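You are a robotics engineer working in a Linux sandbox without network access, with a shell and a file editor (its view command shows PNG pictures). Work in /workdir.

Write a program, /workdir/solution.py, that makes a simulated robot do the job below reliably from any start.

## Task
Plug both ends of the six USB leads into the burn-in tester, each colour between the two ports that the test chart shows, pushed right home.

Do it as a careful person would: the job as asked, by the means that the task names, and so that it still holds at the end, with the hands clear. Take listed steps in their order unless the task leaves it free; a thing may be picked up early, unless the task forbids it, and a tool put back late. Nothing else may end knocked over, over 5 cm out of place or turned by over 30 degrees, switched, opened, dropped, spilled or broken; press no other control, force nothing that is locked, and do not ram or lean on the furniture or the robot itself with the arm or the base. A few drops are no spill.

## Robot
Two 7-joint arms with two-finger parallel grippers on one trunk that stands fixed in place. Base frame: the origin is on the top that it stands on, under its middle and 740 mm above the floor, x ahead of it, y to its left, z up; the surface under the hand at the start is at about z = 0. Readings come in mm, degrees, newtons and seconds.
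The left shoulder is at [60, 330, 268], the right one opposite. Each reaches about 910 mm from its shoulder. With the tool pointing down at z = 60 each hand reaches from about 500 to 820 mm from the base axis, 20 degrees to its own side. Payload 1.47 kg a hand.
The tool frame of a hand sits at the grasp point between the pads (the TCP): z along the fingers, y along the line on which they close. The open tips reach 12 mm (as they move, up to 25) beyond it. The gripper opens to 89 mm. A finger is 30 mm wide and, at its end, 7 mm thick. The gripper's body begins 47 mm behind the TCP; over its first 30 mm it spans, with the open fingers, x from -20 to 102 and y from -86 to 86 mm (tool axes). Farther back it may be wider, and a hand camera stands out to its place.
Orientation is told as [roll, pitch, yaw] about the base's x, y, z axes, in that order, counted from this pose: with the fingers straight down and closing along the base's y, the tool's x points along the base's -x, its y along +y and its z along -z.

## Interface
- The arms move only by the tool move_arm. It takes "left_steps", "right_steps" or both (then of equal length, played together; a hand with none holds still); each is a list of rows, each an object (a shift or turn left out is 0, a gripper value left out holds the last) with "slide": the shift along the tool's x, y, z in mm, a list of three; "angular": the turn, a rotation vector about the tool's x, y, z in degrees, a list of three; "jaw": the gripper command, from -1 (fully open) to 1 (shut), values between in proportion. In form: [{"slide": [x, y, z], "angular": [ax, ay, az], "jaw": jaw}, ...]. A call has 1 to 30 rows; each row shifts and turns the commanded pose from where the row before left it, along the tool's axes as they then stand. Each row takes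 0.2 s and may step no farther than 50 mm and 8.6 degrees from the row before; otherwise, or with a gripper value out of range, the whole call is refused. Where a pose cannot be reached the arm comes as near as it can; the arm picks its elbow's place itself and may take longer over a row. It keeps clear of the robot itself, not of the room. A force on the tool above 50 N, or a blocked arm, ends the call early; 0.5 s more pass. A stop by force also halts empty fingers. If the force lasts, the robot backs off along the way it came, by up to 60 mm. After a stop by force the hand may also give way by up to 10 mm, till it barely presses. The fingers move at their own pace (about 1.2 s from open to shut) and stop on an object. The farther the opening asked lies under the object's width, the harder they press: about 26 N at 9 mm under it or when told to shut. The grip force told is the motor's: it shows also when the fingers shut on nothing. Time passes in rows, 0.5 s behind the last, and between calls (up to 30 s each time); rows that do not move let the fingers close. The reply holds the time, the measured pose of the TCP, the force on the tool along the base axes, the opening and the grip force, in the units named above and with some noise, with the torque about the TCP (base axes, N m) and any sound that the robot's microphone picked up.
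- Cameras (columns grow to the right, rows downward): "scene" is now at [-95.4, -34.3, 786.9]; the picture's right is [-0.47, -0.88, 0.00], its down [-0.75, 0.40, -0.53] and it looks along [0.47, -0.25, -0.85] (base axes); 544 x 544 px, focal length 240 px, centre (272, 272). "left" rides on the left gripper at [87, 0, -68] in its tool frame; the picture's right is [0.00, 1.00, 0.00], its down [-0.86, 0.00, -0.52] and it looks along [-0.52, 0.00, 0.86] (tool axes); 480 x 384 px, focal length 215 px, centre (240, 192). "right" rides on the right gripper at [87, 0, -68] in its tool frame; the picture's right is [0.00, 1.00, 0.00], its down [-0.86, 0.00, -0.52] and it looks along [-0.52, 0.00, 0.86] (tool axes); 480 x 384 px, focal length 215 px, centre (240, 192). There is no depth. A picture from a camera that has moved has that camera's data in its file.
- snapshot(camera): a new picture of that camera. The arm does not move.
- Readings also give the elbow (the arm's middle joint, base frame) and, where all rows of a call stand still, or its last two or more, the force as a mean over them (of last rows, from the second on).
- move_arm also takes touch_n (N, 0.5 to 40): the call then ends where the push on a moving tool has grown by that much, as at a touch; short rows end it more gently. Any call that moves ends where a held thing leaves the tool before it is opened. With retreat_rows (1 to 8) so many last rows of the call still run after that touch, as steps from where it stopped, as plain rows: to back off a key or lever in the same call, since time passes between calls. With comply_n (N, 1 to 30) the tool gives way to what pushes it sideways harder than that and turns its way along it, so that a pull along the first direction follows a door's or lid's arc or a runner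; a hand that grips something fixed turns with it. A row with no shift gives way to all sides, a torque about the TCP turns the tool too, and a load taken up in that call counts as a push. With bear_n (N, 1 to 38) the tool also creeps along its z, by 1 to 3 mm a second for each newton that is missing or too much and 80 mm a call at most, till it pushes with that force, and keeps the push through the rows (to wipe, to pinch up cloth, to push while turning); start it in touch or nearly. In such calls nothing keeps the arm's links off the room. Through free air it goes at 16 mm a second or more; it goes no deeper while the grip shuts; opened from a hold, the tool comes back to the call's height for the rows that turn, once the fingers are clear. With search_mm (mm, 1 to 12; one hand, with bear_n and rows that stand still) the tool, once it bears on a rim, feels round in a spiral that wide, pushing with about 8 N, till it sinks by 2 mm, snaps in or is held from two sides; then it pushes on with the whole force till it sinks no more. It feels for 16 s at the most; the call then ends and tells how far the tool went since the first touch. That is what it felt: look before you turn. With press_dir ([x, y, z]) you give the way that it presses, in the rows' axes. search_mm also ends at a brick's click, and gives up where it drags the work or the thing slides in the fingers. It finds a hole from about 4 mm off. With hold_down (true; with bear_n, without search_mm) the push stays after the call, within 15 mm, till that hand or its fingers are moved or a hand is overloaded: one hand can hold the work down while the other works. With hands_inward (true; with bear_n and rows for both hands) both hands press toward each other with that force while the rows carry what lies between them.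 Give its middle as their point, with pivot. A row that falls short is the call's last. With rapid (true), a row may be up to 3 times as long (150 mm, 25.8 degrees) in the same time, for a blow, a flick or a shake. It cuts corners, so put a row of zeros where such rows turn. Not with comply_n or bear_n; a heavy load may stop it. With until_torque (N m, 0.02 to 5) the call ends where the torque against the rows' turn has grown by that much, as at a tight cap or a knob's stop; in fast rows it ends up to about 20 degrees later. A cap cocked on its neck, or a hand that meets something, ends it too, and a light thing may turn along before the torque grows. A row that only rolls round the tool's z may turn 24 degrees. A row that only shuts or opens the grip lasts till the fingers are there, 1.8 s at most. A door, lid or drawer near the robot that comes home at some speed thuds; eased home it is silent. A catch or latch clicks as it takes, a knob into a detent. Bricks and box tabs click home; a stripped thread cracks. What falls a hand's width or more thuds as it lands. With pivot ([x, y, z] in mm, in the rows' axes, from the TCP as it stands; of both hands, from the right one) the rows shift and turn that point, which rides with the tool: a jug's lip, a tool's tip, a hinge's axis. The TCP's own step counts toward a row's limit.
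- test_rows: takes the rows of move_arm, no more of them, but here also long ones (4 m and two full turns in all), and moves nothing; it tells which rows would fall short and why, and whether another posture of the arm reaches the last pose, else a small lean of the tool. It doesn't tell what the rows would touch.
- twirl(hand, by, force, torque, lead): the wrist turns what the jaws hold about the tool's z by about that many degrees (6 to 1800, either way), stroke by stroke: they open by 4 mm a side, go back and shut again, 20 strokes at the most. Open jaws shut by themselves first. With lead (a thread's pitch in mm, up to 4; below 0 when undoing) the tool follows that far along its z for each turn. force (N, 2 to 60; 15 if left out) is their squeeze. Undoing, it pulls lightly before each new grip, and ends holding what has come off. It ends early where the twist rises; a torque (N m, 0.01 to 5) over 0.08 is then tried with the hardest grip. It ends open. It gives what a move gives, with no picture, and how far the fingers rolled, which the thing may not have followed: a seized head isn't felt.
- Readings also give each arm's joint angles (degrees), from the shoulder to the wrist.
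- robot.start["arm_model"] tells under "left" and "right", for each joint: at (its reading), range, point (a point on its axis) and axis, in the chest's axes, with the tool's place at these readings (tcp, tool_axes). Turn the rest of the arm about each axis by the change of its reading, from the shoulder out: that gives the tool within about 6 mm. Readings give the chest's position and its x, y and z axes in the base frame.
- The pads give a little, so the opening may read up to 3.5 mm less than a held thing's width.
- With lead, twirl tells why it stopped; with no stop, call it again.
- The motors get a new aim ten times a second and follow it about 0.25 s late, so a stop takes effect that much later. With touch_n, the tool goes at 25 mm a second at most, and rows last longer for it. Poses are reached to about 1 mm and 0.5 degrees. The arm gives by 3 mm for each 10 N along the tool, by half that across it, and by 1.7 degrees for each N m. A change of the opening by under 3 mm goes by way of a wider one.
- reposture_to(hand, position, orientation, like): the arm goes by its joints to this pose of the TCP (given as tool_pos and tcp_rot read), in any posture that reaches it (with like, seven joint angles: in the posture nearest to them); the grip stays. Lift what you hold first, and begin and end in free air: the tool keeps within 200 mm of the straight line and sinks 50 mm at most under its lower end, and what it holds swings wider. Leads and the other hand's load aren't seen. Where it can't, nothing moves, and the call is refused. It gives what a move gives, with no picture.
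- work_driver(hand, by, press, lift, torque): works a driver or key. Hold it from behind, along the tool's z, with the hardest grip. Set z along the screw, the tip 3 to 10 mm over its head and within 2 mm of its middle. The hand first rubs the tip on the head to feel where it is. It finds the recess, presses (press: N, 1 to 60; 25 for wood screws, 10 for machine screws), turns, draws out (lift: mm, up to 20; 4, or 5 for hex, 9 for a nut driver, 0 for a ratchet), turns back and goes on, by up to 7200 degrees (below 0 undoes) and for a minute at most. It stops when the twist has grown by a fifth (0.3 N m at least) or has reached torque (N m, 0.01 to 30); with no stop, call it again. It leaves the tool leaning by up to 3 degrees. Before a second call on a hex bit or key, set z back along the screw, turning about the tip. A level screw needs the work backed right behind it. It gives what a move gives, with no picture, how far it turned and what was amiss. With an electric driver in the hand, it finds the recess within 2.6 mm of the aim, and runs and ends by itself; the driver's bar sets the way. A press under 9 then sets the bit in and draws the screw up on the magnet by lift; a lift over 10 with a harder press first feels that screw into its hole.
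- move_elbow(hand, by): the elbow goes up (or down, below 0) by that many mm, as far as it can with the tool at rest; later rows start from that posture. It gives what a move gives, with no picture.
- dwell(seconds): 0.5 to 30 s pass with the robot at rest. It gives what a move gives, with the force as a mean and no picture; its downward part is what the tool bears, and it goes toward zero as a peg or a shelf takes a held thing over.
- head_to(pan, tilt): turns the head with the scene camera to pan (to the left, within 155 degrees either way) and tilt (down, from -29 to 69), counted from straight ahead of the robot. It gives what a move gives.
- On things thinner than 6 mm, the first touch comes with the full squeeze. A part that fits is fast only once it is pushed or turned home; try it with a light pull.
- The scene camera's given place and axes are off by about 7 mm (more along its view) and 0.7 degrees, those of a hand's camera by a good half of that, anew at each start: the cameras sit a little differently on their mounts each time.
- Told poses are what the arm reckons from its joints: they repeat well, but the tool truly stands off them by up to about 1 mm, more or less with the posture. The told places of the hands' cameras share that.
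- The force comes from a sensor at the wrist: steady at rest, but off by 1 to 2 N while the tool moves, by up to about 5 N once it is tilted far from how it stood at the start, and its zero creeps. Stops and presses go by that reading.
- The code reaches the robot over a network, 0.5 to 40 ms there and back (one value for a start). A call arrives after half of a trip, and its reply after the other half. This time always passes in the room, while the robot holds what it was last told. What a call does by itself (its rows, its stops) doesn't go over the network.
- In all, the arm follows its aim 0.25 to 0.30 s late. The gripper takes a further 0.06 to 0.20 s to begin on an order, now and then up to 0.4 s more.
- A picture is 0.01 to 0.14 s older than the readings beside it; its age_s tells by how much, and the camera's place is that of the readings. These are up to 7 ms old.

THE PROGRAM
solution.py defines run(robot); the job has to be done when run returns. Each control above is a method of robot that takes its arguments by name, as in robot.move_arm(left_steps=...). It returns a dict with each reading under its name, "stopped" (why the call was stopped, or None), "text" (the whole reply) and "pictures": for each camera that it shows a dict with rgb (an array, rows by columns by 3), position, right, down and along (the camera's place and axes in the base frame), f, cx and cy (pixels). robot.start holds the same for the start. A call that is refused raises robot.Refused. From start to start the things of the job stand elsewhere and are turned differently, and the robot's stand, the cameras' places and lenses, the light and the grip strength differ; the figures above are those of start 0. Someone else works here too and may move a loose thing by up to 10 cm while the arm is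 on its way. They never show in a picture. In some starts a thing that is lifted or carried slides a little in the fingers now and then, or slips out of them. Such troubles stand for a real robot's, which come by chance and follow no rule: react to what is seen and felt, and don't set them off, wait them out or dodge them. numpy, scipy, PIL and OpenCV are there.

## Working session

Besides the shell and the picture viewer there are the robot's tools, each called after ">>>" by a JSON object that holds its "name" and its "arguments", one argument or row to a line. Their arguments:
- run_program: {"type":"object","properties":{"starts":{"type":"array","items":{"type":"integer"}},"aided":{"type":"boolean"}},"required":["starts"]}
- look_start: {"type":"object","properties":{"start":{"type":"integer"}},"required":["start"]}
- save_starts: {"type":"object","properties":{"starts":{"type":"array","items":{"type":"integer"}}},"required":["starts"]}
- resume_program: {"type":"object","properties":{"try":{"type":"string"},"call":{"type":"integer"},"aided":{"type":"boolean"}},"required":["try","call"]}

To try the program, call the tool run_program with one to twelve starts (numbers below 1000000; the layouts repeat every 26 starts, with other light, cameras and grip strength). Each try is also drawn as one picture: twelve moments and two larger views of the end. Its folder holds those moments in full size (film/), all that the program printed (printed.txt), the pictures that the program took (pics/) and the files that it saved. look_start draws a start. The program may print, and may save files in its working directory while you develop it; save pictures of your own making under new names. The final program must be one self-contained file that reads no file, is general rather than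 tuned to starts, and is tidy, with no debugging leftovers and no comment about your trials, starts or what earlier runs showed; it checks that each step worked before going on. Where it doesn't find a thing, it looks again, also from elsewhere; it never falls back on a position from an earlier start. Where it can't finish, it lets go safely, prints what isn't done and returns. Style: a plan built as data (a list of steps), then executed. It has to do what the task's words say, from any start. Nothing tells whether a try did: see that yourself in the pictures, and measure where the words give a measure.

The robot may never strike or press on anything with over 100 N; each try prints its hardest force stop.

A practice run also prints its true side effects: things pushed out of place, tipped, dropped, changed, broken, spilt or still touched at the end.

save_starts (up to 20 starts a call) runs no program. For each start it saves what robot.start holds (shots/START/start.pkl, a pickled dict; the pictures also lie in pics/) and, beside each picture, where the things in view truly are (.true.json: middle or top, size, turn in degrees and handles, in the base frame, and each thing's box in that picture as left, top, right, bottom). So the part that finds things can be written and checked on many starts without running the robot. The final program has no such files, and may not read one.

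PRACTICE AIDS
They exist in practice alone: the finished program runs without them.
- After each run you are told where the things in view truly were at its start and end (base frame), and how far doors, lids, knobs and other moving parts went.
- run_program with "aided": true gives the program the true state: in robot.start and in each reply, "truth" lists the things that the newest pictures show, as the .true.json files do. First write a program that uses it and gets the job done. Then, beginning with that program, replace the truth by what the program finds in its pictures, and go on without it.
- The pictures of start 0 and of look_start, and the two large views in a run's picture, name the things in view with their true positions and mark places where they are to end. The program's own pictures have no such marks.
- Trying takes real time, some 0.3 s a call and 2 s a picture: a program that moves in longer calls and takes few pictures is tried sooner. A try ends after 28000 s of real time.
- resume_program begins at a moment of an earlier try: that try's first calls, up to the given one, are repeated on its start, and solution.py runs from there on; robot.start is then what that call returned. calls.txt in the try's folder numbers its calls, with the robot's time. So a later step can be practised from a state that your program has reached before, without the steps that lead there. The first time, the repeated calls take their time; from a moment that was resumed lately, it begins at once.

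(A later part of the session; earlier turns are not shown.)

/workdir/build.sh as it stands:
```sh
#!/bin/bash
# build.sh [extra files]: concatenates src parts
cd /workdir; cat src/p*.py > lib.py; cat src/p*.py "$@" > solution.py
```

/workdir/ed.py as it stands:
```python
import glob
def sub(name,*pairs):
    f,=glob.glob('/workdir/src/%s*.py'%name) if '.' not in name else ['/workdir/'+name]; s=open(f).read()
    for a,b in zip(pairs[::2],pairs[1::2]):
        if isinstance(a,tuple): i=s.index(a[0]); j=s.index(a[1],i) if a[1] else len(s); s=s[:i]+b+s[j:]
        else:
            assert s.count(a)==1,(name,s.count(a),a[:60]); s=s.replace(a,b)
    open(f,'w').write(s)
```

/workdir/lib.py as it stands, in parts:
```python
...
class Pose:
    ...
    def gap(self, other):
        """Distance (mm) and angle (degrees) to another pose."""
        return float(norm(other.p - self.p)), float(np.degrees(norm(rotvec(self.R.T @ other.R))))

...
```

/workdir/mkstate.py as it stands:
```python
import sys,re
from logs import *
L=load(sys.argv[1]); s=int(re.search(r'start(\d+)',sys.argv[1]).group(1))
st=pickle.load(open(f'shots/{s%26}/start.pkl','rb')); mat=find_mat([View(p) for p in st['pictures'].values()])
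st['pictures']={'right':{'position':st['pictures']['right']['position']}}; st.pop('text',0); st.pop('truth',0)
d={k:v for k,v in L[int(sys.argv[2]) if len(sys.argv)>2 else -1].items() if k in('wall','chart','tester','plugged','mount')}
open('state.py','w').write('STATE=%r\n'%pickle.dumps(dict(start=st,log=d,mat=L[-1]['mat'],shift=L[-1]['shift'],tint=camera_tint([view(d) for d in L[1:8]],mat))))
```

```bash
cd /workdir && export OMP_NUM_THREADS=1 OPENBLAS_NUM_THREADS=1 && python - <<'E'
from ed import sub
sub('p7',"gap(known)[0] > 40:","gap(known)[0] > 48:")
E
./build.sh harness.py; timeout 570 python t_mock.py 2>&1 | cut -c1-330
```

```text
0 [cpu 40 t 1005 gap 13] blu whi gre yel:drag(i11,tilt0,40,60) yel bla:TILT(-27,135)4/20/-15 bla red:TILT(-6,-240)20/4/-15 red put:SLIDE(33,105)20/4/-15
1 [cpu 30 t 743 gap 13] red:drag(i20,tilt0,20,40) red bla whi yel gre blu:drag(i20,tilt6,0,100) blu
2 [cpu 73 t 1080 gap 9] bla:drag(i0,tilt25,60,60) bla whi red:SLIDE(-38,-29)20/20/-15 red yel:drag(i5,tilt25,100,-20) yel:drag(i32,tilt0,40,0) yel:drag(i26,tilt0,100,20) yel:drag(i8,tilt0,80,20) yel blu:drag(i8,tilt6,60,0) blu gre put:SLIDE(38,29)20/20/-15
3 [cpu 24 t 953 gap 13] whi blu gre yel bla red:TILT(-16,-45)20/20/-30 red put:SLIDE(16,45)20/20/-30
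4 [cpu 72 t 1326 gap 8] bla whi:drag(i35,tilt0,200,-40) whi yel blu gre:drag(i20,tilt6,100,-20) gre:drag(i1,tilt7,100,-60) gre red:TILT(46,-105)27/4/-15 red:drag(i1,tilt7,-40,-140) red put:SLIDE(-45,103)27/4/-15
5 [cpu 28 t 918 gap 13] whi:drag(i8,tilt6,80,40) whi yel bla gre blu red:TILT(28,-101)20/20/-30 red put:SLIDE(-28,101)20/20/-30
6 [cpu 42 t 889 gap 13] red bla whi:drag(i14,tilt0,140,-20) whi yel gre:drag(i1,tilt0,160,-40) gre blu:drag(i56,tilt6,80,180) blu
7 [cpu 32 t 875 gap 9] yel:drag(i20,tilt0,60,-20) yel bla:drag(i8,tilt0,40,20) bla blu gre whi red:SLIDE(-17,-15)20/20/-15 red
8 [cpu 41 t 1013 gap 13] red whi yel:drag(i14,tilt0,60,60) yel blu gre bla:TILT(25,105)20/20/-15 bla:drag(i23,tilt0,140,-100) bla put:SLIDE(-25,-105)20/20/-15
9 [cpu 67 t 1070 gap 12] bla:drag(i5,tilt25,100,-20) bla whi yel:drag(i50,tilt0,100,160) yel:drag(i1,tilt0,40,-20) yel gre blu:drag(i5,tilt25,160,0) blu red:TILT(10,-90)20/4/-15 red put:SLIDE(-10,86)20/4/-15
10 [cpu 39 t 852 gap 6] bla yel:drag(i29,tilt0,120,40) yel blu:drag(i8,tilt6,60,40) blu gre red whi:drag(i17,tilt0,20,80) whi
11 [cpu 36 t 942 gap 13] bla whi:drag(i1,tilt7,80,0) whi red:SLIDE(-12,-28)20/20/-15 red yel blu:drag(i1,tilt0,80,40) blu gre put:SLIDE(12,28)20/20/-15
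12 [cpu 65 t 1018 gap 7] red:TILT(-41,-28)20/20/-15 red whi yel:drag(i47,tilt0,120,-40) yel:drag(i14,tilt0,0,-60) yel blu:drag(i0,tilt25,100,-40) blu:drag(i1,tilt0,100,-20) blu bla:TILT(6,56)20/20/-15 bla gre put:SLIDE(34,-28)20/20/-15
13 [cpu 43 t 1016 gap 13] yel:drag(i0,tilt25,80,0) yel bla whi gre blu red:TILT(38,-103)20/20/-30 red:drag(i8,tilt6,40,120) red put:SLIDE(-38,102)20/20/-30
14 [cpu 38 t 1022 gap 13] whi yel gre blu:drag(i14,tilt6,80,80) blu bla:TILT(15,89)4/20/-15 bla red:TILT(-31,-177)4/4/-15 red put:SLIDE(16,92)20/4/-15
15 [cpu 65 t 1225 gap 13] bla:drag(i23,tilt0,80,-120) bla yel blu gre red:TILT(14,-134)20/4/-15 red:drag(i17,tilt0,120,140) red whi:drag(i0,tilt25,60,60) whi put:SLIDE(-14,134)20/4/-15
16 [cpu 32 t 893 gap 13] red whi yel:drag(i8,tilt0,60,0) yel gre blu bla:TILT(13,101)20/20/-15 bla put:SLIDE(-13,-101)20/20/-15
18 [cpu 36 t 883 gap 13] yel:drag(i11,tilt25,100,-100) yel red lead: pick it up: the arm has no room for it 163
whi blu:drag(i1,tilt0,80,20) blu gre bla:TILT(-22,118)20/20/-15 bla put:TILT(22,-118)20/20/-15 Not done: the red lead is not plugged in at both ends.
19 [cpu 45 t 1209 gap 13] blu gre whi:drag(i1,tilt0,80,80) whi yel bla:TILT(-11,135)4/20/-15 bla red:TILT(-6,-225)20/4/-15 red:drag(i8,tilt0,100,80) red put:SLIDE(18,90)20/4/0
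20 [cpu 28 t 942 gap 13] yel whi:drag(i1,tilt0,60,-100) whi bla gre blu red:TILT(-43,-134)42/4/-15 red put:SLIDE(42,132)42/4/-15
21 [cpu 36 t 769 gap 13] red bla:drag(i5,tilt25,60,-80) bla yel whi gre blu:drag(i1,tilt7,0,80) blu
22 [cpu 44 t 1001 gap 13] yel bla red:drag(i14,tilt0,140,20) red whi gre:drag(i8,tilt0,40,-60) gre blu:drag(i8,tilt6,0,80) blu
23 [cpu 33 t 770 gap 13] red yel bla:drag(i8,tilt6,120,0) bla whi blu gre:drag(i1,tilt0,0,-80) gre
24 [cpu 50 t 857 gap 13] red bla:drag(i17,tilt25,120,40) bla yel:drag(i20,tilt0,120,20) yel whi gre blu:drag(i17,tilt0,100,80) blu
25 [cpu 49 t 966 gap 13] bla:drag(i8,tilt0,80,-60) bla red:drag(i8,tilt0,100,40) red whi yel blu gre:drag(i0,tilt25,80,60) gre
```

>>> {"name": "run_program", "arguments": {
  "starts": [301,327,305,331,290,316,286,295,298,294,300,306]
}}

```text
start 301: the program ran to its end; ended at 1572 s after 924 calls; force stops 0; side effects: none; picture: runs/048_start301/film.png
truly, at the start (base frame, mm): red usb lead middle [250.0, -293.0, 2.0]; red wide plug middle [384.0, -342.0, 4.0], turned -110.0 degrees; yellow wide plug middle [284.0, -541.0, 5.0], turned -75.0 degrees; green usb lead middle [218.0, -54.0, 2.0]; green wide plug middle [356.0, -90.0, 4.0], turned -105.0 degrees; blue usb lead middle [265.0, -572.0, 3.0]; blue wide plug middle [404.0, -596.0, 4.0], turned -102.0 degrees; white usb lead middle [252.0, -213.0, 2.0]; white wide plug middle [388.0, -253.0, 4.0], turned -105.0 degrees; black usb lead middle [214.0, -458.0, 2.0]; black wide plug middle [348.0, -505.0, 4.0], turned -109.0 degrees; test chart middle [569.0, -349.0, 133.0], turned -89.0 degrees; small round bulb middle [415.0, -1.0, 44.0], turned -90.0 degrees; plug-in lamp holder middle [345.0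, -1.0, 39.0], turned -90.0 degrees; lamp parts block middle [345.0, -1.0, 14.0], turned -90.0 degrees; heat guard middle [275.0, -1.0, 24.0], turned -90.0 degrees
truly, at the end (base frame, mm): red usb lead middle [291.0, -290.0, 125.0]; red wide plug middle [293.0, -235.0, 57.0], turned -87.0 degrees; red slim plug middle [248.0, -313.0, 58.0], turned -87.0 degrees; yellow usb lead middle [285.0, -251.0, 131.0]; yellow wide plug middle [295.0, -272.0, 57.0], turned -86.0 degrees; yellow slim plug middle [244.0, -237.0, 58.0], turned -87.0 degrees; green usb lead middle [301.0, -357.0, 115.0]; green wide plug middle [296.0, -310.0, 57.0], turned -86.0 degrees; green slim plug middle [252.0, -389.0, 58.0], turned -86.0 degrees; blue usb lead middle [294.0, -301.0, 123.0]; blue wide plug middle [298.0, -348.0, 57.0], turned -89.0 degrees; blue slim plug middle [246.0, -275.0, 58.0], turned -87.0 degrees; white usb lead middle [290.0, -406.0, 133.0]; white wide plug middle [301.0, -386.0, 57.0], turned -87.0 degrees; white slim plug middle [254.0, -427.0, 58.0], turned -87.0 degrees; black usb lead middle [297.0, -371.0, 95.0]

start 327: the program ran to its end; ended at 1690 s after 997 calls; force stops 0; side effects: none; picture: runs/048_start327/film.png
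truly, at the start (base frame, mm): red usb lead middle [250.0, -293.0, 2.0]; red wide plug middle [384.0, -342.0, 4.0], turned -110.0 degrees; red slim plug middle [119.0, -245.0, 4.0], turned -110.0 degrees; yellow wide plug middle [284.0, -541.0, 5.0], turned -75.0 degrees; green usb lead middle [218.0, -54.0, 2.0]; green wide plug middle [356.0, -90.0, 4.0], turned -105.0 degrees; blue usb lead middle [265.0, -572.0, 3.0]; blue wide plug middle [404.0, -596.0, 4.0], turned -102.0 degrees; white usb lead middle [252.0, -213.0, 2.0]; white wide plug middle [388.0, -253.0, 4.0], turned -105.0 degrees; white slim plug middle [118.0, -173.0, 4.0], turned -106.0 degrees; test chart middle [569.0, -349.0, 133.0], turned -89.0 degrees; small round bulb middle [415.0, -1.0, 44.0], turned -90.0 degrees; plug-in lamp holder middle [345.0, -1.0, 39.0], turned -90.0 degrees; lamp parts block middle [345.0, -1.0, 14.0], turned -90.0 degrees; heat guard middle [275.0, -1.0, 24.0], turned -90.0 degrees
truly, at the end (base frame, mm): red usb lead middle [287.0, -285.0, 128.0]; red wide plug middle [292.0, -235.0, 57.0], turned -88.0 degrees; red slim plug middle [246.0, -313.0, 58.0], turned -87.0 degrees; yellow usb lead middle [286.0, -256.0, 130.0]; yellow wide plug middle [293.0, -273.0, 57.0], turned -88.0 degrees; yellow slim plug middle [244.0, -236.0, 58.0], turned -90.0 degrees; green usb lead middle [294.0, -359.0, 125.0]; green wide plug middle [295.0, -311.0, 57.0], turned -88.0 degrees; green slim plug middle [249.0, -389.0, 58.0], turned -87.0 degrees; blue usb lead middle [288.0, -305.0, 125.0]; blue wide plug middle [296.0, -349.0, 57.0], turned -89.0 degrees; blue slim plug middle [245.0, -274.0, 58.0], turned -89.0 degrees; white usb lead middle [300.0, -433.0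, 80.0]; white wide plug middle [297.0, -387.0, 57.0], turned -88.0 degrees; white slim plug middle [251.0, -427.0, 58.0], turned -89.0 degrees; black usb lead middle [292.0, -367.0, 126.0]
black lead: bring the slim plug within reach: the arm fell short of its way 88

start 305: the program ran to its end; ended at 2178 s after 1304 calls; force stops 0; side effects: none; picture: runs/048_start305/film.png
truly, at the start (base frame, mm): red usb lead middle [319.0, -332.0, 2.0]; red wide plug middle [461.0, -333.0, 5.0], turned -90.0 degrees; red slim plug middle [180.0, -332.0, 4.0], turned -90.0 degrees; yellow usb lead middle [390.0, -614.0, 2.0]; yellow wide plug middle [532.0, -606.0, 4.0], turned -87.0 degrees; yellow slim plug middle [250.0, -621.0, 4.0], turned -87.0 degrees; green usb lead middle [272.0, -210.0, 3.0]; green wide plug middle [414.0, -207.0, 5.0], turned -90.0 degrees; blue usb lead middle [281.0, -593.0, 2.0]; blue wide plug middle [423.0, -579.0, 4.0], turned -84.0 degrees; blue slim plug middle [142.0, -606.0, 4.0], turned -84.0 degrees; white usb lead middle [318.0, -223.0, 2.0]; white wide plug middle [447.0, -162.0, 4.0], turned -65.0 degrees; white slim plug middle [192.0, -282.0, 4.0], turned -65.0 degrees; black usb lead middle [345.0, -448.0, 2.0]; black wide plug middle [488.0, -446.0, 4.0], turned -89.0 degrees
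truly, at the end (base frame, mm): red usb lead middle [374.0, -357.0, 130.0]; red wide plug middle [379.0, -312.0, 57.0], turned -86.0 degrees; red slim plug middle [335.0, -391.0, 58.0], turned -86.0 degrees; yellow usb lead middle [369.0, -322.0, 132.0]; yellow wide plug middle [381.0, -350.0, 57.0], turned -87.0 degrees; yellow slim plug middle [331.0, -315.0, 58.0], turned -87.0 degrees; green usb lead middle [377.0, -453.0, 80.0]; green wide plug middle [383.0, -389.0, 57.0], turned -87.0 degrees; green slim plug middle [339.0, -467.0, 58.0], turned -89.0 degrees; blue usb lead middle [377.0, -380.0, 128.0]; blue wide plug middle [385.0, -426.0, 57.0], turned -89.0 degrees; blue slim plug middle [333.0, -353.0, 58.0], turned -89.0 degrees; white usb lead middle [341.0, -701.0, 13.0]; white wide plug middle [318.0, -691.0, 8.0], turned 145.0 degrees; black usb lead middle [360.0, -473.0, 118.0]; black wide plug middle [389.0, -501.0, 58.0], turned -88.0 degrees
white lead: push the wide plug home: the fingers missed the wide plug 361
white lead: push the slim plug home: the slim plug turned in the fingers 429
red lead: get the tester out of the way: there is no place for the tester 719
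white lead: bring the slim plug within reach: the arm has no room for it 963
white lead: bring the slim plug within reach: the arm has no room for it 996
white lead: bring the slim plug within reach: the arm has no room for it 1028
white lead: bring the slim plug within reach: the arm has no room for it 1060
white lead: bring the slim plug within reach: the arm has no room for it 1092
white lead: bring the slim plug within reach: the arm has no room for it 1124
white lead: bring the slim plug within reach: the arm has no room for it 1156
white lead: bring the slim plug within reach: the arm has no room for it 1189
white lead: bring the slim plug within reach: the arm has no room for it 1221
white lead: bring the slim plug within reach: the arm has no room for it 1253
Not done: the white lead is not plugged in at both ends.

start 331: the program ran to its end; ended at 1489 s after 820 calls; force stops 0; side effects: none; picture: runs/048_start331/film.png
truly, at the start (base frame, mm): red usb lead middle [319.0, -332.0, 2.0]; red wide plug middle [462.0, -333.0, 5.0], turned -90.0 degrees; red slim plug middle [180.0, -332.0, 4.0], turned -90.0 degrees; yellow usb lead middle [390.0, -614.0, 2.0]; yellow wide plug middle [532.0, -606.0, 4.0], turned -87.0 degrees; yellow slim plug middle [251.0, -621.0, 4.0], turned -87.0 degrees; green usb lead middle [272.0, -210.0, 3.0]; green wide plug middle [414.0, -207.0, 5.0], turned -90.0 degrees; green slim plug middle [132.0, -215.0, 4.0], turned -88.0 degrees; blue usb lead middle [281.0, -593.0, 2.0]; blue wide plug middle [423.0, -579.0, 4.0], turned -84.0 degrees; blue slim plug middle [143.0, -606.0, 4.0], turned -84.0 degrees; white usb lead middle [318.0, -223.0, 2.0]; white wide plug middle [447.0, -161.0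, 4.0], turned -65.0 degrees; white slim plug middle [192.0, -282.0, 4.0], turned -65.0 degrees; black usb lead middle [345.0, -448.0, 2.0]
truly, at the end (base frame, mm): red usb lead middle [383.0, -365.0, 129.0]; red wide plug middle [391.0, -318.0, 57.0], turned -93.0 degrees; red slim plug middle [337.0, -390.0, 58.0], turned -94.0 degrees; yellow usb lead middle [372.0, -339.0, 136.0]; yellow wide plug middle [388.0, -356.0, 57.0], turned -94.0 degrees; yellow slim plug middle [343.0, -314.0, 58.0], turned -96.0 degrees; green usb lead middle [379.0, -432.0, 127.0]; green wide plug middle [386.0, -394.0, 57.0], turned -93.0 degrees; green slim plug middle [331.0, -466.0, 58.0], turned -93.0 degrees; blue usb lead middle [379.0, -388.0, 128.0]; blue wide plug middle [383.0, -432.0, 57.0], turned -96.0 degrees; blue slim plug middle [340.0, -352.0, 58.0], turned -96.0 degrees; white usb lead middle [363.0, -495.0, 135.0]; white wide plug middle [380.0, -470.0, 57.0], turned -94.0 degrees; white slim plug middle [328.0, -504.0, 58.0], turned -94.0 degrees; black usb lead middle [373.0, -450.0, 129.0]
green lead: pick it up: the arm has no room for it 144

start 290: the program ran to its end; ended at 3172 s after 1939 calls; force stops 1, the hardest at 50 N; side effects: lt tester was pushed out of place; picture: runs/048_start290/film.png
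truly, at the start (base frame, mm): red usb lead middle [269.0, -394.0, 2.0]; red wide plug middle [408.0, -364.0, 4.0], turned -78.0 degrees; red slim plug middle [133.0, -424.0, 4.0], turned -78.0 degrees; yellow usb lead middle [227.0, -697.0, 3.0]; yellow wide plug middle [369.0, -682.0, 4.0], turned -86.0 degrees; yellow slim plug middle [89.0, -717.0, 4.0], turned -82.0 degrees; green usb lead middle [220.0, -172.0, 2.0]; green wide plug middle [363.0, -174.0, 4.0], turned -91.0 degrees; green slim plug middle [81.0, -171.0, 4.0], turned -91.0 degrees; blue usb lead middle [189.0, -693.0, 2.0]; blue wide plug middle [320.0, -746.0, 4.0], turned -108.0 degrees; blue slim plug middle [59.0, -647.0, 4.0], turned -100.0 degrees; white usb lead middle [178.0, -242.0, 2.0]; white wide plug middle [320.0, -235.0, 4.0], turned -87.0 degrees; white slim plug middle [38.0, -250.0, 4.0], turned -87.0 degrees; black usb lead middle [284.0, -563.0, 2.0]
truly, at the end (base frame, mm): red usb lead middle [272.0, -473.0, 2.0]; red wide plug middle [350.0, -388.0, 4.0], turned -10.0 degrees; red slim plug middle [152.0, -447.0, 4.0], turned -125.0 degrees; yellow usb lead middle [343.0, -477.0, 91.0]; yellow wide plug middle [357.0, -525.0, 58.0], turned -74.0 degrees; yellow slim plug middle [300.0, -502.0, 60.0], turned -72.0 degrees; green usb lead middle [382.0, -610.0, 118.0]; green wide plug middle [368.0, -561.0, 58.0], turned -72.0 degrees; green slim plug middle [343.0, -649.0, 61.0], turned 105.0 degrees; blue usb lead middle [355.0, -555.0, 125.0]; blue wide plug middle [378.0, -598.0, 58.0], turned -74.0 degrees; blue slim plug middle [311.0, -538.0, 60.0], turned -73.0 degrees; white usb lead middle [369.0, -655.0, 136.0]; white wide plug middle [389.0, -634.0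, 59.0], turned -74.0 degrees; white slim plug middle [354.0, -685.0, 60.0], turned -73.0 degrees; black wide plug middle [456.0, -655.0, 8.0], turned 58.0 degrees
22, -36, 45, -39] [-1.7, 2.0, -1.1]
  STOP 2148 move_arm stopped in row 8 (left hand): the arm was blocked (hand on something outside); the commanded pose is now the measured one [387.6, -708.4, 40.3] [-70, 25, 22, 119, -14, 41, -56] [-1.6, 1.7, -1.1]
red lead: pick it up: the lead is caught 1304
red lead: get the tester out of the way: there is no place for the tester 1344
red lead: get the tester out of the way: there is no place for the tester 1371
red lead: get the tester out of the way: there is no place for the tester 1398
black lead: get the tester out of the way: the lead is not to be seen 1425
black lead: get the tester out of the way: the lead is not to be seen 1452
red lead: get the tester out of the way: there is no place for the tester 1479
red lead: get the tester out of the way: there is no place for the tester 1506
black lead: get the tester out of the way: the lead is not to be seen 1533
black lead: get the tester out of the way: the lead is not to be seen 1560
red lead: get the tester out of the way: there is no place for the tester 1587
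red lead: get the tester out of the way: there is no place for the tester 1614
black lead: get the tester out of the way: the lead is not to be seen 1641
black lead: get the tester out of the way: the lead is not to be seen 1668
red lead: get the tester out of the way: there is no place for the tester 1695
red lead: get the tester out of the way: there is no place for the tester 1722
black lead: get the tester out of the way: the lead is not to be seen 1749
black lead: get the tester out of the way: the lead is not to be seen 1776
red lead: get the tester out of the way: there is no place for the tester 1803
red lead: get the tester out of the way: there is no place for the tester 1830
black lead: get the tester out of the way: the lead is not to be seen 1857
black lead: get the tester out of the way: the lead is not to be seen 1884
put the tester back: the arm has no room for it 1893
put the tester back: the arm has no room for it 1899
put the tester back: the arm has no room for it 1905
put the tester back: the arm has no room for it 1911
put the tester back: the arm has no room for it 1917
put the tester back: the arm has no room for it 1923
put the tester back: the arm has no room for it 1929
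put the tester back: the arm has no room for it 1935
Not done: the red lead is not plugged in at both ends.
Not done: the black lead is not plugged in at both ends.
Not done: the tester is not back in its place.

start 316: the program ran to its end; ended at 3352 s after 1975 calls; force stops 0; side effects: none; picture: runs/048_start316/film.png
truly, at the start (base frame, mm): red usb lead middle [269.0, -394.0, 2.0]; red wide plug middle [408.0, -364.0, 4.0], turned -78.0 degrees; red slim plug middle [133.0, -424.0, 4.0], turned -78.0 degrees; yellow usb lead middle [227.0, -697.0, 3.0]; yellow wide plug middle [369.0, -682.0, 4.0], turned -86.0 degrees; yellow slim plug middle [89.0, -717.0, 4.0], turned -82.0 degrees; green usb lead middle [220.0, -172.0, 2.0]; green wide plug middle [363.0, -174.0, 4.0], turned -91.0 degrees; green slim plug middle [81.0, -171.0, 4.0], turned -91.0 degrees; blue usb lead middle [189.0, -693.0, 2.0]; blue wide plug middle [320.0, -746.0, 4.0], turned -108.0 degrees; blue slim plug middle [59.0, -647.0, 4.0], turned -100.0 degrees; white usb lead middle [178.0, -242.0, 2.0]; white wide plug middle [320.0, -235.0, 4.0], turned -87.0 degrees; white slim plug middle [38.0, -250.0, 4.0], turned -87.0 degrees; black usb lead middle [284.0, -563.0, 2.0]
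truly, at the end (base frame, mm): red usb lead middle [268.0, -398.0, 121.0]; red wide plug middle [263.0, -346.0, 57.0], turned -86.0 degrees; red slim plug middle [219.0, -425.0, 58.0], turned -87.0 degrees; yellow usb lead middle [262.0, -348.0, 73.0]; yellow wide plug middle [265.0, -384.0, 57.0], turned -87.0 degrees; yellow slim plug middle [215.0, -348.0, 58.0], turned -85.0 degrees; green usb lead middle [256.0, -467.0, 133.0]; green wide plug middle [267.0, -422.0, 57.0], turned -85.0 degrees; green slim plug middle [223.0, -501.0, 59.0], turned -86.0 degrees; blue usb lead middle [259.0, -414.0, 122.0]; blue wide plug middle [270.0, -460.0, 57.0], turned -88.0 degrees; blue slim plug middle [217.0, -387.0, 58.0], turned -86.0 degrees; white usb lead middle [267.0, -503.0, 127.0]; white wide plug middle [272.0, -498.0, 57.0], turned 92.0 degrees; white slim plug middle [226.0, -539.0, 59.0], turned -89.0 degrees; black usb lead middle [265.0, -568.0, 6.0]
black lead: pick it up: the lead is caught 97
  REPOSTURE off [ 62. -60. -56. 117.  -2.  52. -46.] [ 47. -42. -54. 116.  26.  56. -66.]
black lead: get the tester out of the way: there is no place for the tester 770
red lead: bring the slim plug within reach: the arm fell short of its way 881
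red lead: bring the slim plug within reach: the arm fell short of its way 932
red lead: bring the slim plug within reach: the arm fell short of its way 982
red lead: bring the slim plug within reach: the arm fell short of its way 1033
black lead: get the tester out of the way: there is no place for the tester 1252
black lead: get the tester out of the way: there is no place for the tester 1290
black lead: get the tester out of the way: there is no place for the tester 1327
black lead: get the tester out of the way: there is no place for the tester 1364
black lead: get the tester out of the way: there is no place for the tester 1728
black lead: get the tester out of the way: there is no place for the tester 1766
black lead: get the tester out of the way: there is no place for the tester 1803
black lead: get the tester out of the way: there is no place for the tester 1840
black lead: get the tester out of the way: there is no place for the tester 1877
black lead: get the tester out of the way: there is no place for the tester 1914
put the tester back: the hands lost the tester 1959
Not done: the black lead is not plugged in at both ends.

start 286: the program ran to its end; ended at 1326 s after 744 calls; force stops 0; side effects: none; picture: runs/048_start286/film.png
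truly, at the start (base frame, mm): red usb lead middle [333.0, -276.0, 2.0]; red wide plug middle [476.0, -279.0, 4.0], turned -91.0 degrees; red slim plug middle [194.0, -273.0, 4.0], turned -91.0 degrees; yellow usb lead middle [441.0, -594.0, 2.0]; yellow wide plug middle [578.0, -554.0, 4.0], turned -74.0 degrees; yellow slim plug middle [307.0, -633.0, 4.0], turned -74.0 degrees; green usb lead middle [303.0, -37.0, 2.0]; green wide plug middle [431.0, -99.0, 4.0], turned -116.0 degrees; green slim plug middle [177.0, 23.0, 4.0], turned -116.0 degrees; blue usb lead middle [310.0, -527.0, 2.0]; blue wide plug middle [443.0, -478.0, 4.0], turned -70.0 degrees; white usb lead middle [319.0, -139.0, 2.0]; white wide plug middle [460.0, -161.0, 4.0], turned -99.0 degrees; white slim plug middle [182.0, -117.0, 4.0], turned -99.0 degrees; black usb lead middle [309.0, -385.0, 2.0]; black wide plug middle [443.0, -339.0, 5.0], turned -71.0 degrees
truly, at the end (base frame, mm): red usb lead middle [365.0, -292.0, 127.0]; red wide plug middle [374.0, -240.0, 57.0], turned -94.0 degrees; red slim plug middle [320.0, -312.0, 58.0], turned -94.0 degrees; yellow usb lead middle [356.0, -260.0, 136.0]; yellow wide plug middle [371.0, -278.0, 57.0], turned -95.0 degrees; yellow slim plug middle [326.0, -236.0, 58.0], turned -96.0 degrees; green usb lead middle [356.0, -361.0, 129.0]; green wide plug middle [368.0, -315.0, 57.0], turned -93.0 degrees; green slim plug middle [314.0, -388.0, 58.0], turned -93.0 degrees; blue usb lead middle [360.0, -305.0, 128.0]; blue wide plug middle [365.0, -354.0, 57.0], turned -96.0 degrees; blue slim plug middle [323.0, -274.0, 58.0], turned -96.0 degrees; white usb lead middle [347.0, -411.0, 134.0]; white wide plug middle [362.0, -392.0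, 57.0], turned -94.0 degrees; white slim plug middle [311.0, -426.0, 58.0], turned -93.0 degrees; black usb lead middle [358.0, -376.0, 129.0]
  REPOSTURE off [ 23.  -2. -20.  92.  -8. 118.  -5.] [ -7.  -2.   9.  92.  -7. 118.  -6.]

start 295: the program ran to its end; ended at 2184 s after 1257 calls; force stops 0; side effects: none; picture: runs/048_start295/film.png
truly, at the start (base frame, mm): red usb lead middle [302.0, -106.0, 2.0]; red wide plug middle [442.0, -80.0, 4.0], turned -80.0 degrees; red slim plug middle [165.0, -131.0, 4.0], turned -80.0 degrees; yellow usb lead middle [278.0, -405.0, 4.0]; yellow wide plug middle [408.0, -347.0, 4.0], turned -69.0 degrees; green usb lead middle [294.0, 66.0, 2.0]; green wide plug middle [431.0, 103.0, 4.0], turned -75.0 degrees; green slim plug middle [159.0, 29.0, 4.0], turned -75.0 degrees; blue usb lead middle [311.0, -402.0, 2.0]; blue wide plug middle [451.0, -424.0, 4.0], turned -93.0 degrees; white usb lead middle [463.0, 17.0, 2.0]; white wide plug middle [604.0, 37.0, 4.0], turned -82.0 degrees; white slim plug middle [325.0, -3.0, 4.0], turned -82.0 degrees; black usb lead middle [307.0, -289.0, 2.0]; black wide plug middle [443.0, -248.0, 4.0], turned -73.0 degrees; small round bulb middle [465.0, 199.0, 44.0], turned -90.0 degrees
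truly, at the end (base frame, mm): red usb lead middle [314.0, -115.0, 124.0]; red wide plug middle [316.0, -72.0, 57.0], turned -93.0 degrees; red slim plug middle [263.0, -144.0, 58.0], turned -92.0 degrees; yellow usb lead middle [306.0, -86.0, 133.0]; yellow wide plug middle [313.0, -109.0, 57.0], turned -94.0 degrees; yellow slim plug middle [267.0, -69.0, 58.0], turned -94.0 degrees; green usb lead middle [306.0, -199.0, 121.0]; green wide plug middle [311.0, -147.0, 57.0], turned -92.0 degrees; green slim plug middle [258.0, -221.0, 58.0], turned -92.0 degrees; blue usb lead middle [315.0, -137.0, 122.0]; blue wide plug middle [309.0, -185.0, 57.0], turned -95.0 degrees; blue slim plug middle [265.0, -106.0, 58.0], turned -94.0 degrees; white usb lead middle [295.0, -236.0, 83.0]; white wide plug middle [306.0, -223.0, 57.0], turned -94.0 degrees; white slim plug middle [256.0, -259.0, 58.0], turned -91.0 degrees; black usb lead middle [313.0, -203.0, 105.0]
black lead: pick it up: the lead is caught 236
  REPOSTURE off [-14. -44.   3. 160.   7. -26. -94.] [  17.  -42.   -8.  155.   49.  -35. -139.]
yellow lead: push the wide plug home: the wide plug does not go in 641

start 298: the program ran to its end; ended at 1316 s after 752 calls; force stops 0; side effects: none; picture: runs/048_start298/film.png
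truly, at the start (base frame, mm): red usb lead middle [323.0, -60.0, 2.0]; red wide plug middle [464.0, -39.0, 4.0], turned -83.0 degrees; red slim plug middle [188.0, -93.0, 4.0], turned -73.0 degrees; yellow usb lead middle [322.0, -387.0, 3.0]; yellow wide plug middle [455.0, -425.0, 4.0], turned -92.0 degrees; yellow slim plug middle [197.0, -329.0, 4.0], turned -110.0 degrees; green usb lead middle [354.0, 72.0, 2.0]; green wide plug middle [496.0, 70.0, 4.0], turned -90.0 degrees; green slim plug middle [215.0, 73.0, 4.0], turned -90.0 degrees; blue usb lead middle [322.0, -367.0, 2.0]; blue wide plug middle [464.0, -382.0, 4.0], turned -102.0 degrees; white usb lead middle [387.0, 5.0, 2.0]; white wide plug middle [529.0, -6.0, 4.0], turned -94.0 degrees; white slim plug middle [248.0, 15.0, 4.0], turned -94.0 degrees; black usb lead middle [384.0, -346.0, 4.0]; black wide plug middle [522.0, -312.0, 4.0], turned -74.0 degrees
truly, at the end (base frame, mm): red usb lead middle [411.0, -149.0, 132.0]; red wide plug middle [438.0, -111.0, 57.0], turned -110.0 degrees; red slim plug middle [366.0, -166.0, 58.0], turned -109.0 degrees; yellow usb lead middle [424.0, -126.0, 133.0]; yellow wide plug middle [425.0, -147.0, 57.0], turned -111.0 degrees; yellow slim plug middle [393.0, -94.0, 58.0], turned -112.0 degrees; green usb lead middle [389.0, -217.0, 131.0]; green wide plug middle [412.0, -183.0, 57.0], turned -109.0 degrees; green slim plug middle [340.0, -237.0, 58.0], turned -111.0 degrees; blue usb lead middle [401.0, -175.0, 132.0]; blue wide plug middle [398.0, -218.0, 57.0], turned -112.0 degrees; blue slim plug middle [380.0, -130.0, 58.0], turned -111.0 degrees; white usb lead middle [366.0, -279.0, 82.0]; white wide plug middle [385.0, -254.0,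 57.0], turned -110.0 degrees; white slim plug middle [326.0, -272.0, 58.0], turned -109.0 degrees; black usb lead middle [380.0, -246.0, 129.0]

start 294: the program ran to its end; ended at 1256 s after 714 calls; force stops 0; side effects: none; picture: runs/048_start294/film.png
truly, at the start (base frame, mm): red usb lead middle [236.0, -124.0, 2.0]; red wide plug middle [379.0, -128.0, 4.0], turned -92.0 degrees; red slim plug middle [97.0, -119.0, 4.0], turned -92.0 degrees; yellow usb lead middle [231.0, -557.0, 3.0]; yellow wide plug middle [370.0, -529.0, 5.0], turned -74.0 degrees; green usb lead middle [287.0, -29.0, 2.0]; green wide plug middle [430.0, -30.0, 4.0], turned -91.0 degrees; green slim plug middle [148.0, -27.0, 4.0], turned -91.0 degrees; blue usb lead middle [378.0, -549.0, 2.0]; blue wide plug middle [520.0, -556.0, 4.0], turned -91.0 degrees; white usb lead middle [381.0, -72.0, 2.0]; white wide plug middle [522.0, -51.0, 4.0], turned -82.0 degrees; white slim plug middle [243.0, -92.0, 4.0], turned -82.0 degrees; black usb lead middle [241.0, -385.0, 2.0]; black wide plug middle [382.0, -365.0, 5.0], turned -82.0 degrees; test chart middle [567.0, -306.0, 133.0], turned -88.0 degrees
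truly, at the end (base frame, mm): red usb lead middle [291.0, -260.0, 79.0]; red wide plug middle [284.0, -215.0, 57.0], turned -85.0 degrees; red slim plug middle [243.0, -295.0, 58.0], turned -85.0 degrees; yellow usb lead middle [277.0, -227.0, 130.0]; yellow wide plug middle [287.0, -253.0, 57.0], turned -86.0 degrees; yellow slim plug middle [236.0, -219.0, 58.0], turned -85.0 degrees; green usb lead middle [295.0, -340.0, 122.0]; green wide plug middle [291.0, -291.0, 57.0], turned -84.0 degrees; green slim plug middle [249.0, -371.0, 58.0], turned -84.0 degrees; blue usb lead middle [282.0, -283.0, 126.0]; blue wide plug middle [294.0, -329.0, 57.0], turned -85.0 degrees; blue slim plug middle [239.0, -256.0, 58.0], turned -86.0 degrees; white usb lead middle [287.0, -394.0, 85.0]; white wide plug middle [297.0, -367.0, 57.0], turned -87.0 degrees; white slim plug middle [252.0, -408.0, 58.0], turned -83.0 degrees; black usb lead middle [293.0, -358.0, 126.0]
  REPOSTURE off [109. -63. -22. 149.  25.  30.  11.] [ 63. -55.   2. 144.  68.  58. -18.]

start 300: the program ran to its end; ended at 2046 s after 1179 calls; force stops 0; side effects: none; picture: runs/048_start300/film.png
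truly, at the start (base frame, mm): red usb lead middle [335.0, -251.0, 2.0]; red wide plug middle [477.0, -255.0, 5.0], turned -91.0 degrees; red slim plug middle [195.0, -247.0, 4.0], turned -92.0 degrees; yellow usb lead middle [339.0, -544.0, 2.0]; yellow wide plug middle [482.0, -543.0, 4.0], turned -90.0 degrees; green usb lead middle [396.0, -72.0, 2.0]; green wide plug middle [539.0, -73.0, 4.0], turned -91.0 degrees; green slim plug middle [257.0, -70.0, 4.0], turned -91.0 degrees; blue wide plug middle [369.0, -613.0, 4.0], turned -86.0 degrees; white usb lead middle [396.0, -121.0, 2.0]; white wide plug middle [539.0, -116.0, 4.0], turned -88.0 degrees; white slim plug middle [257.0, -126.0, 4.0], turned -88.0 degrees; black usb lead middle [333.0, -411.0, 2.0]; black wide plug middle [471.0, -447.0, 4.0], turned -105.0 degrees; black slim plug middle [198.0, -376.0, 4.0], turned -105.0 degrees; test chart middle [618.0, -366.0, 133.0], turned -90.0 degrees
truly, at the end (base frame, mm): red usb lead middle [372.0, -286.0, 126.0]; red wide plug middle [372.0, -235.0, 57.0], turned -87.0 degrees; red slim plug middle [328.0, -314.0, 58.0], turned -87.0 degrees; yellow usb lead middle [344.0, -226.0, 81.0]; yellow wide plug middle [374.0, -273.0, 57.0], turned -89.0 degrees; yellow slim plug middle [324.0, -238.0, 58.0], turned 95.0 degrees; green usb lead middle [365.0, -352.0, 132.0]; green wide plug middle [376.0, -311.0, 57.0], turned -86.0 degrees; green slim plug middle [331.0, -389.0, 58.0], turned -85.0 degrees; blue usb lead middle [371.0, -301.0, 126.0]; blue wide plug middle [378.0, -349.0, 57.0], turned -88.0 degrees; blue slim plug middle [326.0, -275.0, 58.0], turned -88.0 degrees; white usb lead middle [364.0, -394.0, 104.0]; white wide plug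 middle [379.0, -387.0, 57.0], turned 92.0 degrees; white slim plug middle [333.0, -428.0, 58.0], turned 95.0 degrees; black usb lead middle [373.0, -376.0, 121.0]
white lead: push the slim plug home: the slim plug does not go in 167
yellow lead: push the slim plug home: the slim plug turned in the fingers 319
white lead: take the hanging wide plug: the hanging plug is not to be seen 461
white lead: take the hanging wide plug: the hanging plug is not to be seen 471
  REPOSTURE off [ 72.  -2. -51.  93.  -3. 108.  -6.] [ 46.  -1. -26.  93.  -3. 108.  -6.]

start 306: the program ran to its end; ended at 1223 s after 684 calls; force stops 0; side effects: none; picture: runs/048_start306/film.png
truly, at the start (base frame, mm): red usb lead middle [341.0, -391.0, 2.0]; red wide plug middle [477.0, -432.0, 4.0], turned -107.0 degrees; red slim plug middle [208.0, -350.0, 4.0], turned -107.0 degrees; yellow usb lead middle [313.0, -619.0, 4.0]; yellow wide plug middle [430.0, -698.0, 4.0], turned -134.0 degrees; yellow slim plug middle [184.0, -570.0, 4.0], turned -106.0 degrees; green usb lead middle [350.0, -188.0, 2.0]; green wide plug middle [492.0, -190.0, 4.0], turned -97.0 degrees; green slim plug middle [210.0, -187.0, 4.0], turned -98.0 degrees; blue usb lead middle [277.0, -725.0, 2.0]; blue wide plug middle [418.0, -749.0, 4.0], turned -100.0 degrees; blue slim plug middle [140.0, -702.0, 4.0], turned -100.0 degrees; white usb lead middle [337.0, -191.0, 4.0]; white wide plug middle [466.0, -246.0, 4.0], turned -107.0 degrees; white slim plug middle [211.0, -131.0, 4.0], turned -113.0 degrees; black usb lead middle [369.0, -644.0, 2.0]
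truly, at the end (base frame, mm): red usb lead middle [370.0, -372.0, 132.0]; red wide plug middle [386.0, -336.0, 57.0], turned -97.0 degrees; red slim plug middle [329.0, -406.0, 58.0], turned -96.0 degrees; yellow usb lead middle [374.0, -345.0, 132.0]; yellow wide plug middle [381.0, -373.0, 57.0], turned -99.0 degrees; yellow slim plug middle [338.0, -330.0, 58.0], turned -97.0 degrees; green usb lead middle [359.0, -450.0, 132.0]; green wide plug middle [377.0, -411.0, 57.0], turned -97.0 degrees; green slim plug middle [320.0, -481.0, 58.0], turned -95.0 degrees; blue usb lead middle [373.0, -404.0, 127.0]; blue wide plug middle [372.0, -449.0, 57.0], turned -98.0 degrees; blue slim plug middle [333.0, -368.0, 58.0], turned -97.0 degrees; white usb lead middle [353.0, -506.0, 134.0]; white wide plug middle [368.0, -487.0, 57.0], turned -96.0 degrees; white slim plug middle [315.0, -519.0, 58.0], turned -96.0 degrees; black usb lead middle [370.0, -466.0, 123.0]
```

```bash
cd /workdir; head -14 runs/048_start290/printed.txt | cut -c1-200; grep -n "slid\|black" runs/048_start290/notes.txt | cut -c1-150; echo; grep -n "slid\|black" runs/048_start316/notes.txt | cut -c1-150; cat tt.sh; ./tt.sh 048_start316 88 98 250
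```

```text
black lead: pick it up: the lead is caught 89
  REPOSTURE off [ 70. -63. -28. 111. -22.  98. -31.] [ 40. -51. -24. 112.  -3.  93. -52.]
  REPOSTURE off [ 60. -67. -19. 108. -29. 110. -19.] [ 29. -58. -20. 110. -12. 100. -40.]
  STOP 371 move_arm stopped in row 5 (left hand): the arm was blocked (arm near the other arm); the commanded pose is now the measured one [363.1, -469.0, 256.0] [4, -9, -14, 122, -20, 91, -34] [-0.9,
white lead: take the hanging wide plug: the arm was stopped (stopped in row 5 (left hand): the arm was blocked (arm near the other 229
yellow lead: push the slim plug home: the slim plug turned in the fingers 391
  REPOSTURE off [ 88. -85. -13. 103. -59. 130.  18.] [ 31. -60. -32. 110. -23.  93. -18.]
green lead: push the slim plug home: the slim plug turned in the fingers 744
yellow lead: push the wide plug home: the wide plug does not go in 872
  STOP 1893 move_arm stopped in row 4 (left hand): the force on the tool passed its limit at 50 N (the readings are from after the stop); the commanded pose is now the mea [223.0, -595.7, 66.7] [38, -
black lead: get the tester out of the way: the hands lost the tester 1123
  STOP 2021 move_arm stopped in row 8 (left hand): the arm was blocked (hand on something outside); the commanded pose is now the measured one [394.9, -676.6, 40.2] [84, -33, -128, 122, -36, 45, -39] 
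  STOP 2148 move_arm stopped in row 8 (left hand): the arm was blocked (hand on something outside); the commanded pose is now the measured one [387.6, -708.4, 40.3] [-70, 25, 22, 119, -14, 41, -56] [-
red lead: pick it up: the lead is caught 1304
2:black lying 0.67 0.41 None [-0.  0.  1.]
81:slide [ 45. 104.   0.] [False  True] (20, 20, -15)
87:slide [ 44. -43.   0.] [ True False] (27, 4, 0)
95:slid [-0.2 -1.4  0.4] 2
96:slide [ -6. -29.   0.] [ True False] (42, 4, 0)
103:slid [ 2.3 -1.3 -0.2] 1

2:black lying 0.57 0.37 None [0. 0. 1.]
44:slide [75. 60.  0.] [False  True] (20, 20, -15)
52:slid [-1.1 10.  -0. ] 2
53:slide [-2. 60.  0.] [False  True] (4, 20, -15)
59:slid [-0.8 -2.4 -0.7] 2
60:slide [  33. -180.    0.] [ True False] (20, 20, -30)
71:slid [0.4 0.1 0.2] 1
72:slide [-31.  75.   0.] [False  True] (20, 20, -30)
79:slid [-0.5  0.  -1. ] 1
80:slide [-16.  75.   0.] [False  True] (20, 20, -15)
87:slid [ 0.4  0.7 -0.1] 0
88:slide [-8. 37.  0.] [False  True] (4, 20, -15)
94:slid [-1.3  0.2  0.1] 0
95:slide [ 17. -60.   0.] [ True False] (20, 20, -15)
102:slid [-0.7 -0.3 -0. ] 1
115:slide [12. 75.  0.] [False  True] (4, 20, -15)
122:slid [-1.8 -0.7  0.1] 1
123:slide [ -57. -139.    1.] [ True  True] (4, 20, 0)
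#!/bin/bash
# tt.sh RUN from to
awk -v a=$2 -v b=$3 '$1>=a && $1<=b' runs/$1/trace.txt | sed -E -e "s/^([0-9]+) [0-9.]+ .* (move_arm|reposture_to|dwell) /\1 \2 /; s/'position.*'like'/like/; s/'//g; s/([0-9])\.[0-9]+/\1/g; s/, /,/g; s/move_arm //; s/right_steps: /R/; s/left_steps: /L/; s/reposture_to/RP/; s/\{stops so far.*//" | cut -c1-${4:-170}
88 RP {like: [9,4,-74,116,-129,-37,69]} -> [402,-688,267] [29,31,-159] q [7,4,-72,117,-130,-37,70] F [0,-0,0] w 22   
89 RP {like: [23,21,-107,113,-159,-74,93]} -> [185,-614,280] [0,0,175] q [21,24,-108,113,-156,-76,90] F [-0,-0,0] w 22   
90 {R7} -> [161,-558,85] [-0,-0,175] q [16,20,-94,144,-150,-42,82] F [-0,-0,-0] w 22   
91 {R5} -> [162,-558,41] [-0,-0,175] q [-2,21,-76,146,-142,-35,74] F [0,-0,-0] w 22   
92 {R7,touch_n: 3} -> [161,-559,25] [-0,-0,175] q [-8,23,-70,147,-137,-32,69] F [-0,-0,0] w 22  stopped in row 7 (right hand): the force on the tool changed by as much as was asked; the commanded pose now lies on the rows line,as far along as the too
93 {R1} -> [161,-558,26] [-0,0,175] q [-8,22,-71,147,-138,-32,70] F [-0,0,0] w 22   
94 {R1} -> [161,-558,26] [-0,0,175] q [-8,22,-71,147,-138,-32,70] F [0,-0,0] w 12   
95 {R25,touch_n: 6} -> [162,-558,37] [-0,-0,175] q [-3,22,-75,147,-140,-34,73] F [-0,0,-0] w 12  stopped in row 2 (right hand): the force on the tool changed by as much as was asked; the commanded pose now lies on the rows line,as far along as the to
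96 {R1} -> [160,-558,28] [-0,-0,175] q [-6,23,-72,147,-138,-33,70] F [-4,0,1] w 12   
97 {R1} -> [159,-558,28] [-0,-0,175] q [-6,23,-72,147,-138,-33,70] F [-0,-0,0] w 21   
98 {R1} -> [159,-558,28] [-0,-0,175] q [-6,23,-72,147,-138,-33,70] F [0,-0,0] w 24   
```

```bash
cd /workdir && sed -n 39,110p src/p8b_drag.py; grep -n "white" runs/048_start305/notes.txt | cut -c1-150;  grep -n "white\|yellow" runs/048_start300/notes.txt | grep -v "held\|take\|lying" | cut -c1-150
```

```text
    return sorted(found, key=lambda pinch: pinch[0])


def remoteness(bench, colour, failed):
    """A function that tells how far a place of the slim plug is from those where it can be picked up (below 0: among them)."""
    step, others, axes = 25.0, bench.other_discs(colour), bench.leads[colour].plug(SLIM).R
    points = bench.mat + grid(np.arange(-250, 126, step), np.arange(-275, 276, step), 3.0)
    good = (norm(points - bench.arm.model.base) > 205) & (norm(points[:, :, None] - failed).min(2) > 35)
    grips = [grip for point in points[good] for angle in (-20, 20) for grip in upright_grips(Pose(point, axes @ turn(Z, angle)) @ Pose(11 * X))]
    fits = (bench.arm.model.reaches(grips, bench.room, OPEN) > 4) & [finger_room(grip, OPEN, others) > 4 for grip in grips]
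    good[good] = fits.reshape(-1, 2, 2).any(2).all(1)
    good = np.pad(good, 6)
    field = step * (ndimage.distance_transform_edt(~good) - np.minimum(ndimage.distance_transform_edt(good), 1.5) + good - 0.5)
    return lambda place: ndimage.map_coordinates(field, (place - points[0, 0])[1::-1, None] / step + 6, order=1, mode="nearest")[0]


def drag_plans(bench, lead, pinch, remote, farthest):
    """The cheapest ways of drawing a lead from one pinch: (cost, grip, shift, opening, the lead afterwards)."""
    (awkwardness, index, grip, opening), room, plans = pinch, bench.room, []
    for shift in grid(*[np.arange(-200, 201, 20.0)] * 2).reshape(-1, 3):
        if 15 < norm(shift) < farthest:
            after = lead.dragged(index, shift)
            gaps = np.minimum.reduce([room.distance(after.path), norm(after.path - bench.arm.model.base) - 65, after.path[:, 0] - 20])
            crowding = np.maximum(20 - gaps[[0, -1]], 0).sum() + max(6 - gaps.min(), 0)
            plans.append((awkwardness + 0.6 * norm(shift) + 5 * remote(after.path[0]) + 2.5 * crowding, grip, shift, opening, after))
    plans = [plan for plan in sorted(plans, key=lambda plan: plan[0])[:120]
             if all(room.takes_hand(grip.shifted(part * plan[2]), opening) for part in (1, 0.25, 0.5, 0.75))][:40]
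    margins = bench.arm.model.reaches([grip.shifted(plan[2]) for plan in plans], room, OPEN)
    return [plan for plan, margin in zip(plans, margins) if margin > 2][:3]


def drag_ways(bench, colour, failed):
    """The approaches for drawing a lead so that its slim plug can be picked up: in one go, or else a part of the way."""
    remote, possible = remoteness(bench, colour, failed), pinches(bench, colour)
    for count, spacing, farthest in ((10, 6, 210), (36, 1, 110)):
        tried = []
        for pinch in possible:
            if not any(abs(pinch[1] - index) < spacing and pinch[2].gap(grip)[1] < 20 for _, index, grip, _ in tried):
                tried.append(pinch)
        plans = [plan for pinch in tried[:count] for plan in drag_plans(bench, bench.leads[colour], pinch, remote, farthest)]
        for _, grip, shift, opening, after in sorted(plans, key=lambda plan: plan[0]):
            yield Approach(grip.shifted(70 * Z), [([grip, grip.shifted(shift), grip.shifted(shift + 90 * Z)], bench.room)], (grip, shift, opening, after))


def drag(bench, colour, failed):
    """Draws a lead away from some places at which its slim plug could not be picked up."""
    arm = bench.arm
    arm.grip(18)
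    grip, shift, opening, after = arm.enter(drag_ways(bench, colour, failed))
    bench.stirred = set(bench.loose)
    arm.grip(opening)
    set_down_fingers(arm, grip)
    arm.grip(opening - 7)
    arm.shift(-3 * Z, mm=1, touch=1.5)    # tilted fingers come clear of the bench as they close
    arm.grip(0)
    NOTE(colour, 'drag', arm.opening, grip.p.round(), grip.R[:, 2], shift, '->', after.path[0].round(), 'call', arm.robot.n)
    low, unloaded = arm.aim, arm.force
    touched = arm.move(low.shifted(10 * Z), low.shifted(shift + 10 * Z), low.shifted(shift + 2 * Z), mm=8, touch=6)
    caught = touched and (unloaded - arm.force) @ unit(shift) > 2
    arm.grip(opening + 4)
    arm.shift(90 * Z)
    bench.leads[colour] = after
    if caught:
        raise Caught("the lead is caught")


20:white drag 12.4 [ 198. -279.   26.] [ 0.  0. -1.] [100.  60.   0.] -> [ 295. -221.    4.] call 262
21:white lying 0.63 0.26 None [-0.  0.  1.]
24:white hang 0.44 None [-2.  9. -1.] 35
25:white take 2 30
26:white held None
27:white wide -0.7 -0.3 [''] [ 8.  -3.5]
28:white held None
31:white hang 0.43 None [ 4.  6. -7.] 25
32:white take 2 24
33:white held None
34:white wide 3.9 15.8 ['snap'] [ 5.1 -4.5]
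35:white held None
36:white slim -2.1 14.9 [''] [ 1.  -4.9]
85:white drag 2.4 [ 384. -677.   27.] [-0.  -0.1 -1. ] [120.  40.   0.] -> [ 463. -606.    4.] call 903
86:white drag 2.0 [ 535. -574.   30.] [ 0.3 -0.3 -0.9] [-180. -100.    0.] -> [ 510. -662.    4.] call 935
5:white hang 0.39 None [ 3. -6.  5.] 6
8:white wide 1.4 12.0 ['snap'] [-0.   1.5]
10:white slim -4.5 6.5 [''] [ 5.6 -9.3]
12:white slim -1.4 6.9 [''] [ 4.3 -5.3]
14:white slim -0.5 7.3 [''] [3.4 2.5]
16:white slim 0.1 7.7 [''] [ 3.4 -6.8]
20:yellow hang 0.55 None [ 2. -5.  3.] 18
23:yellow wide 3.5 12.7 ['snap'] [0.9 1.6]
25:yellow slim -4.2 -0.8 [''] [-4.2 -5.7]
27:yellow slim -1.6 2.9 [''] [ 3.1 -4.4]
29:yellow slim 2.8 9.8 [''] [ 0.4 -1.7]
31:yellow slim 5.3 13.9 [''] [-0.3 -7.9]
44:white hang 0.2 None [-27.  15. -30.] 69
47:white hang 0.16 None [-27.  15. -30.] 69
50:white hang 0.2 None [-27.  15. -27.] 69
52:white hang 0.22 None [-3. -7.  1.] 66
55:white wide -1.0 14.4 ['snap'] [-0.6  2.9]
57:white slim -1.0 5.8 ['snap'] [ 0.9 -3.3]
79:yellow hang 0.37 None [-16.  15.   9.] 87
81:yellow hang 0.46 None [-3.  6.  5.] 86
84:yellow wide -0.2 11.0 ['snap'] [-0.5  1.1]
86:yellow slim -3.1 4.8 ['snap'] [-0.9 -2.1]
```

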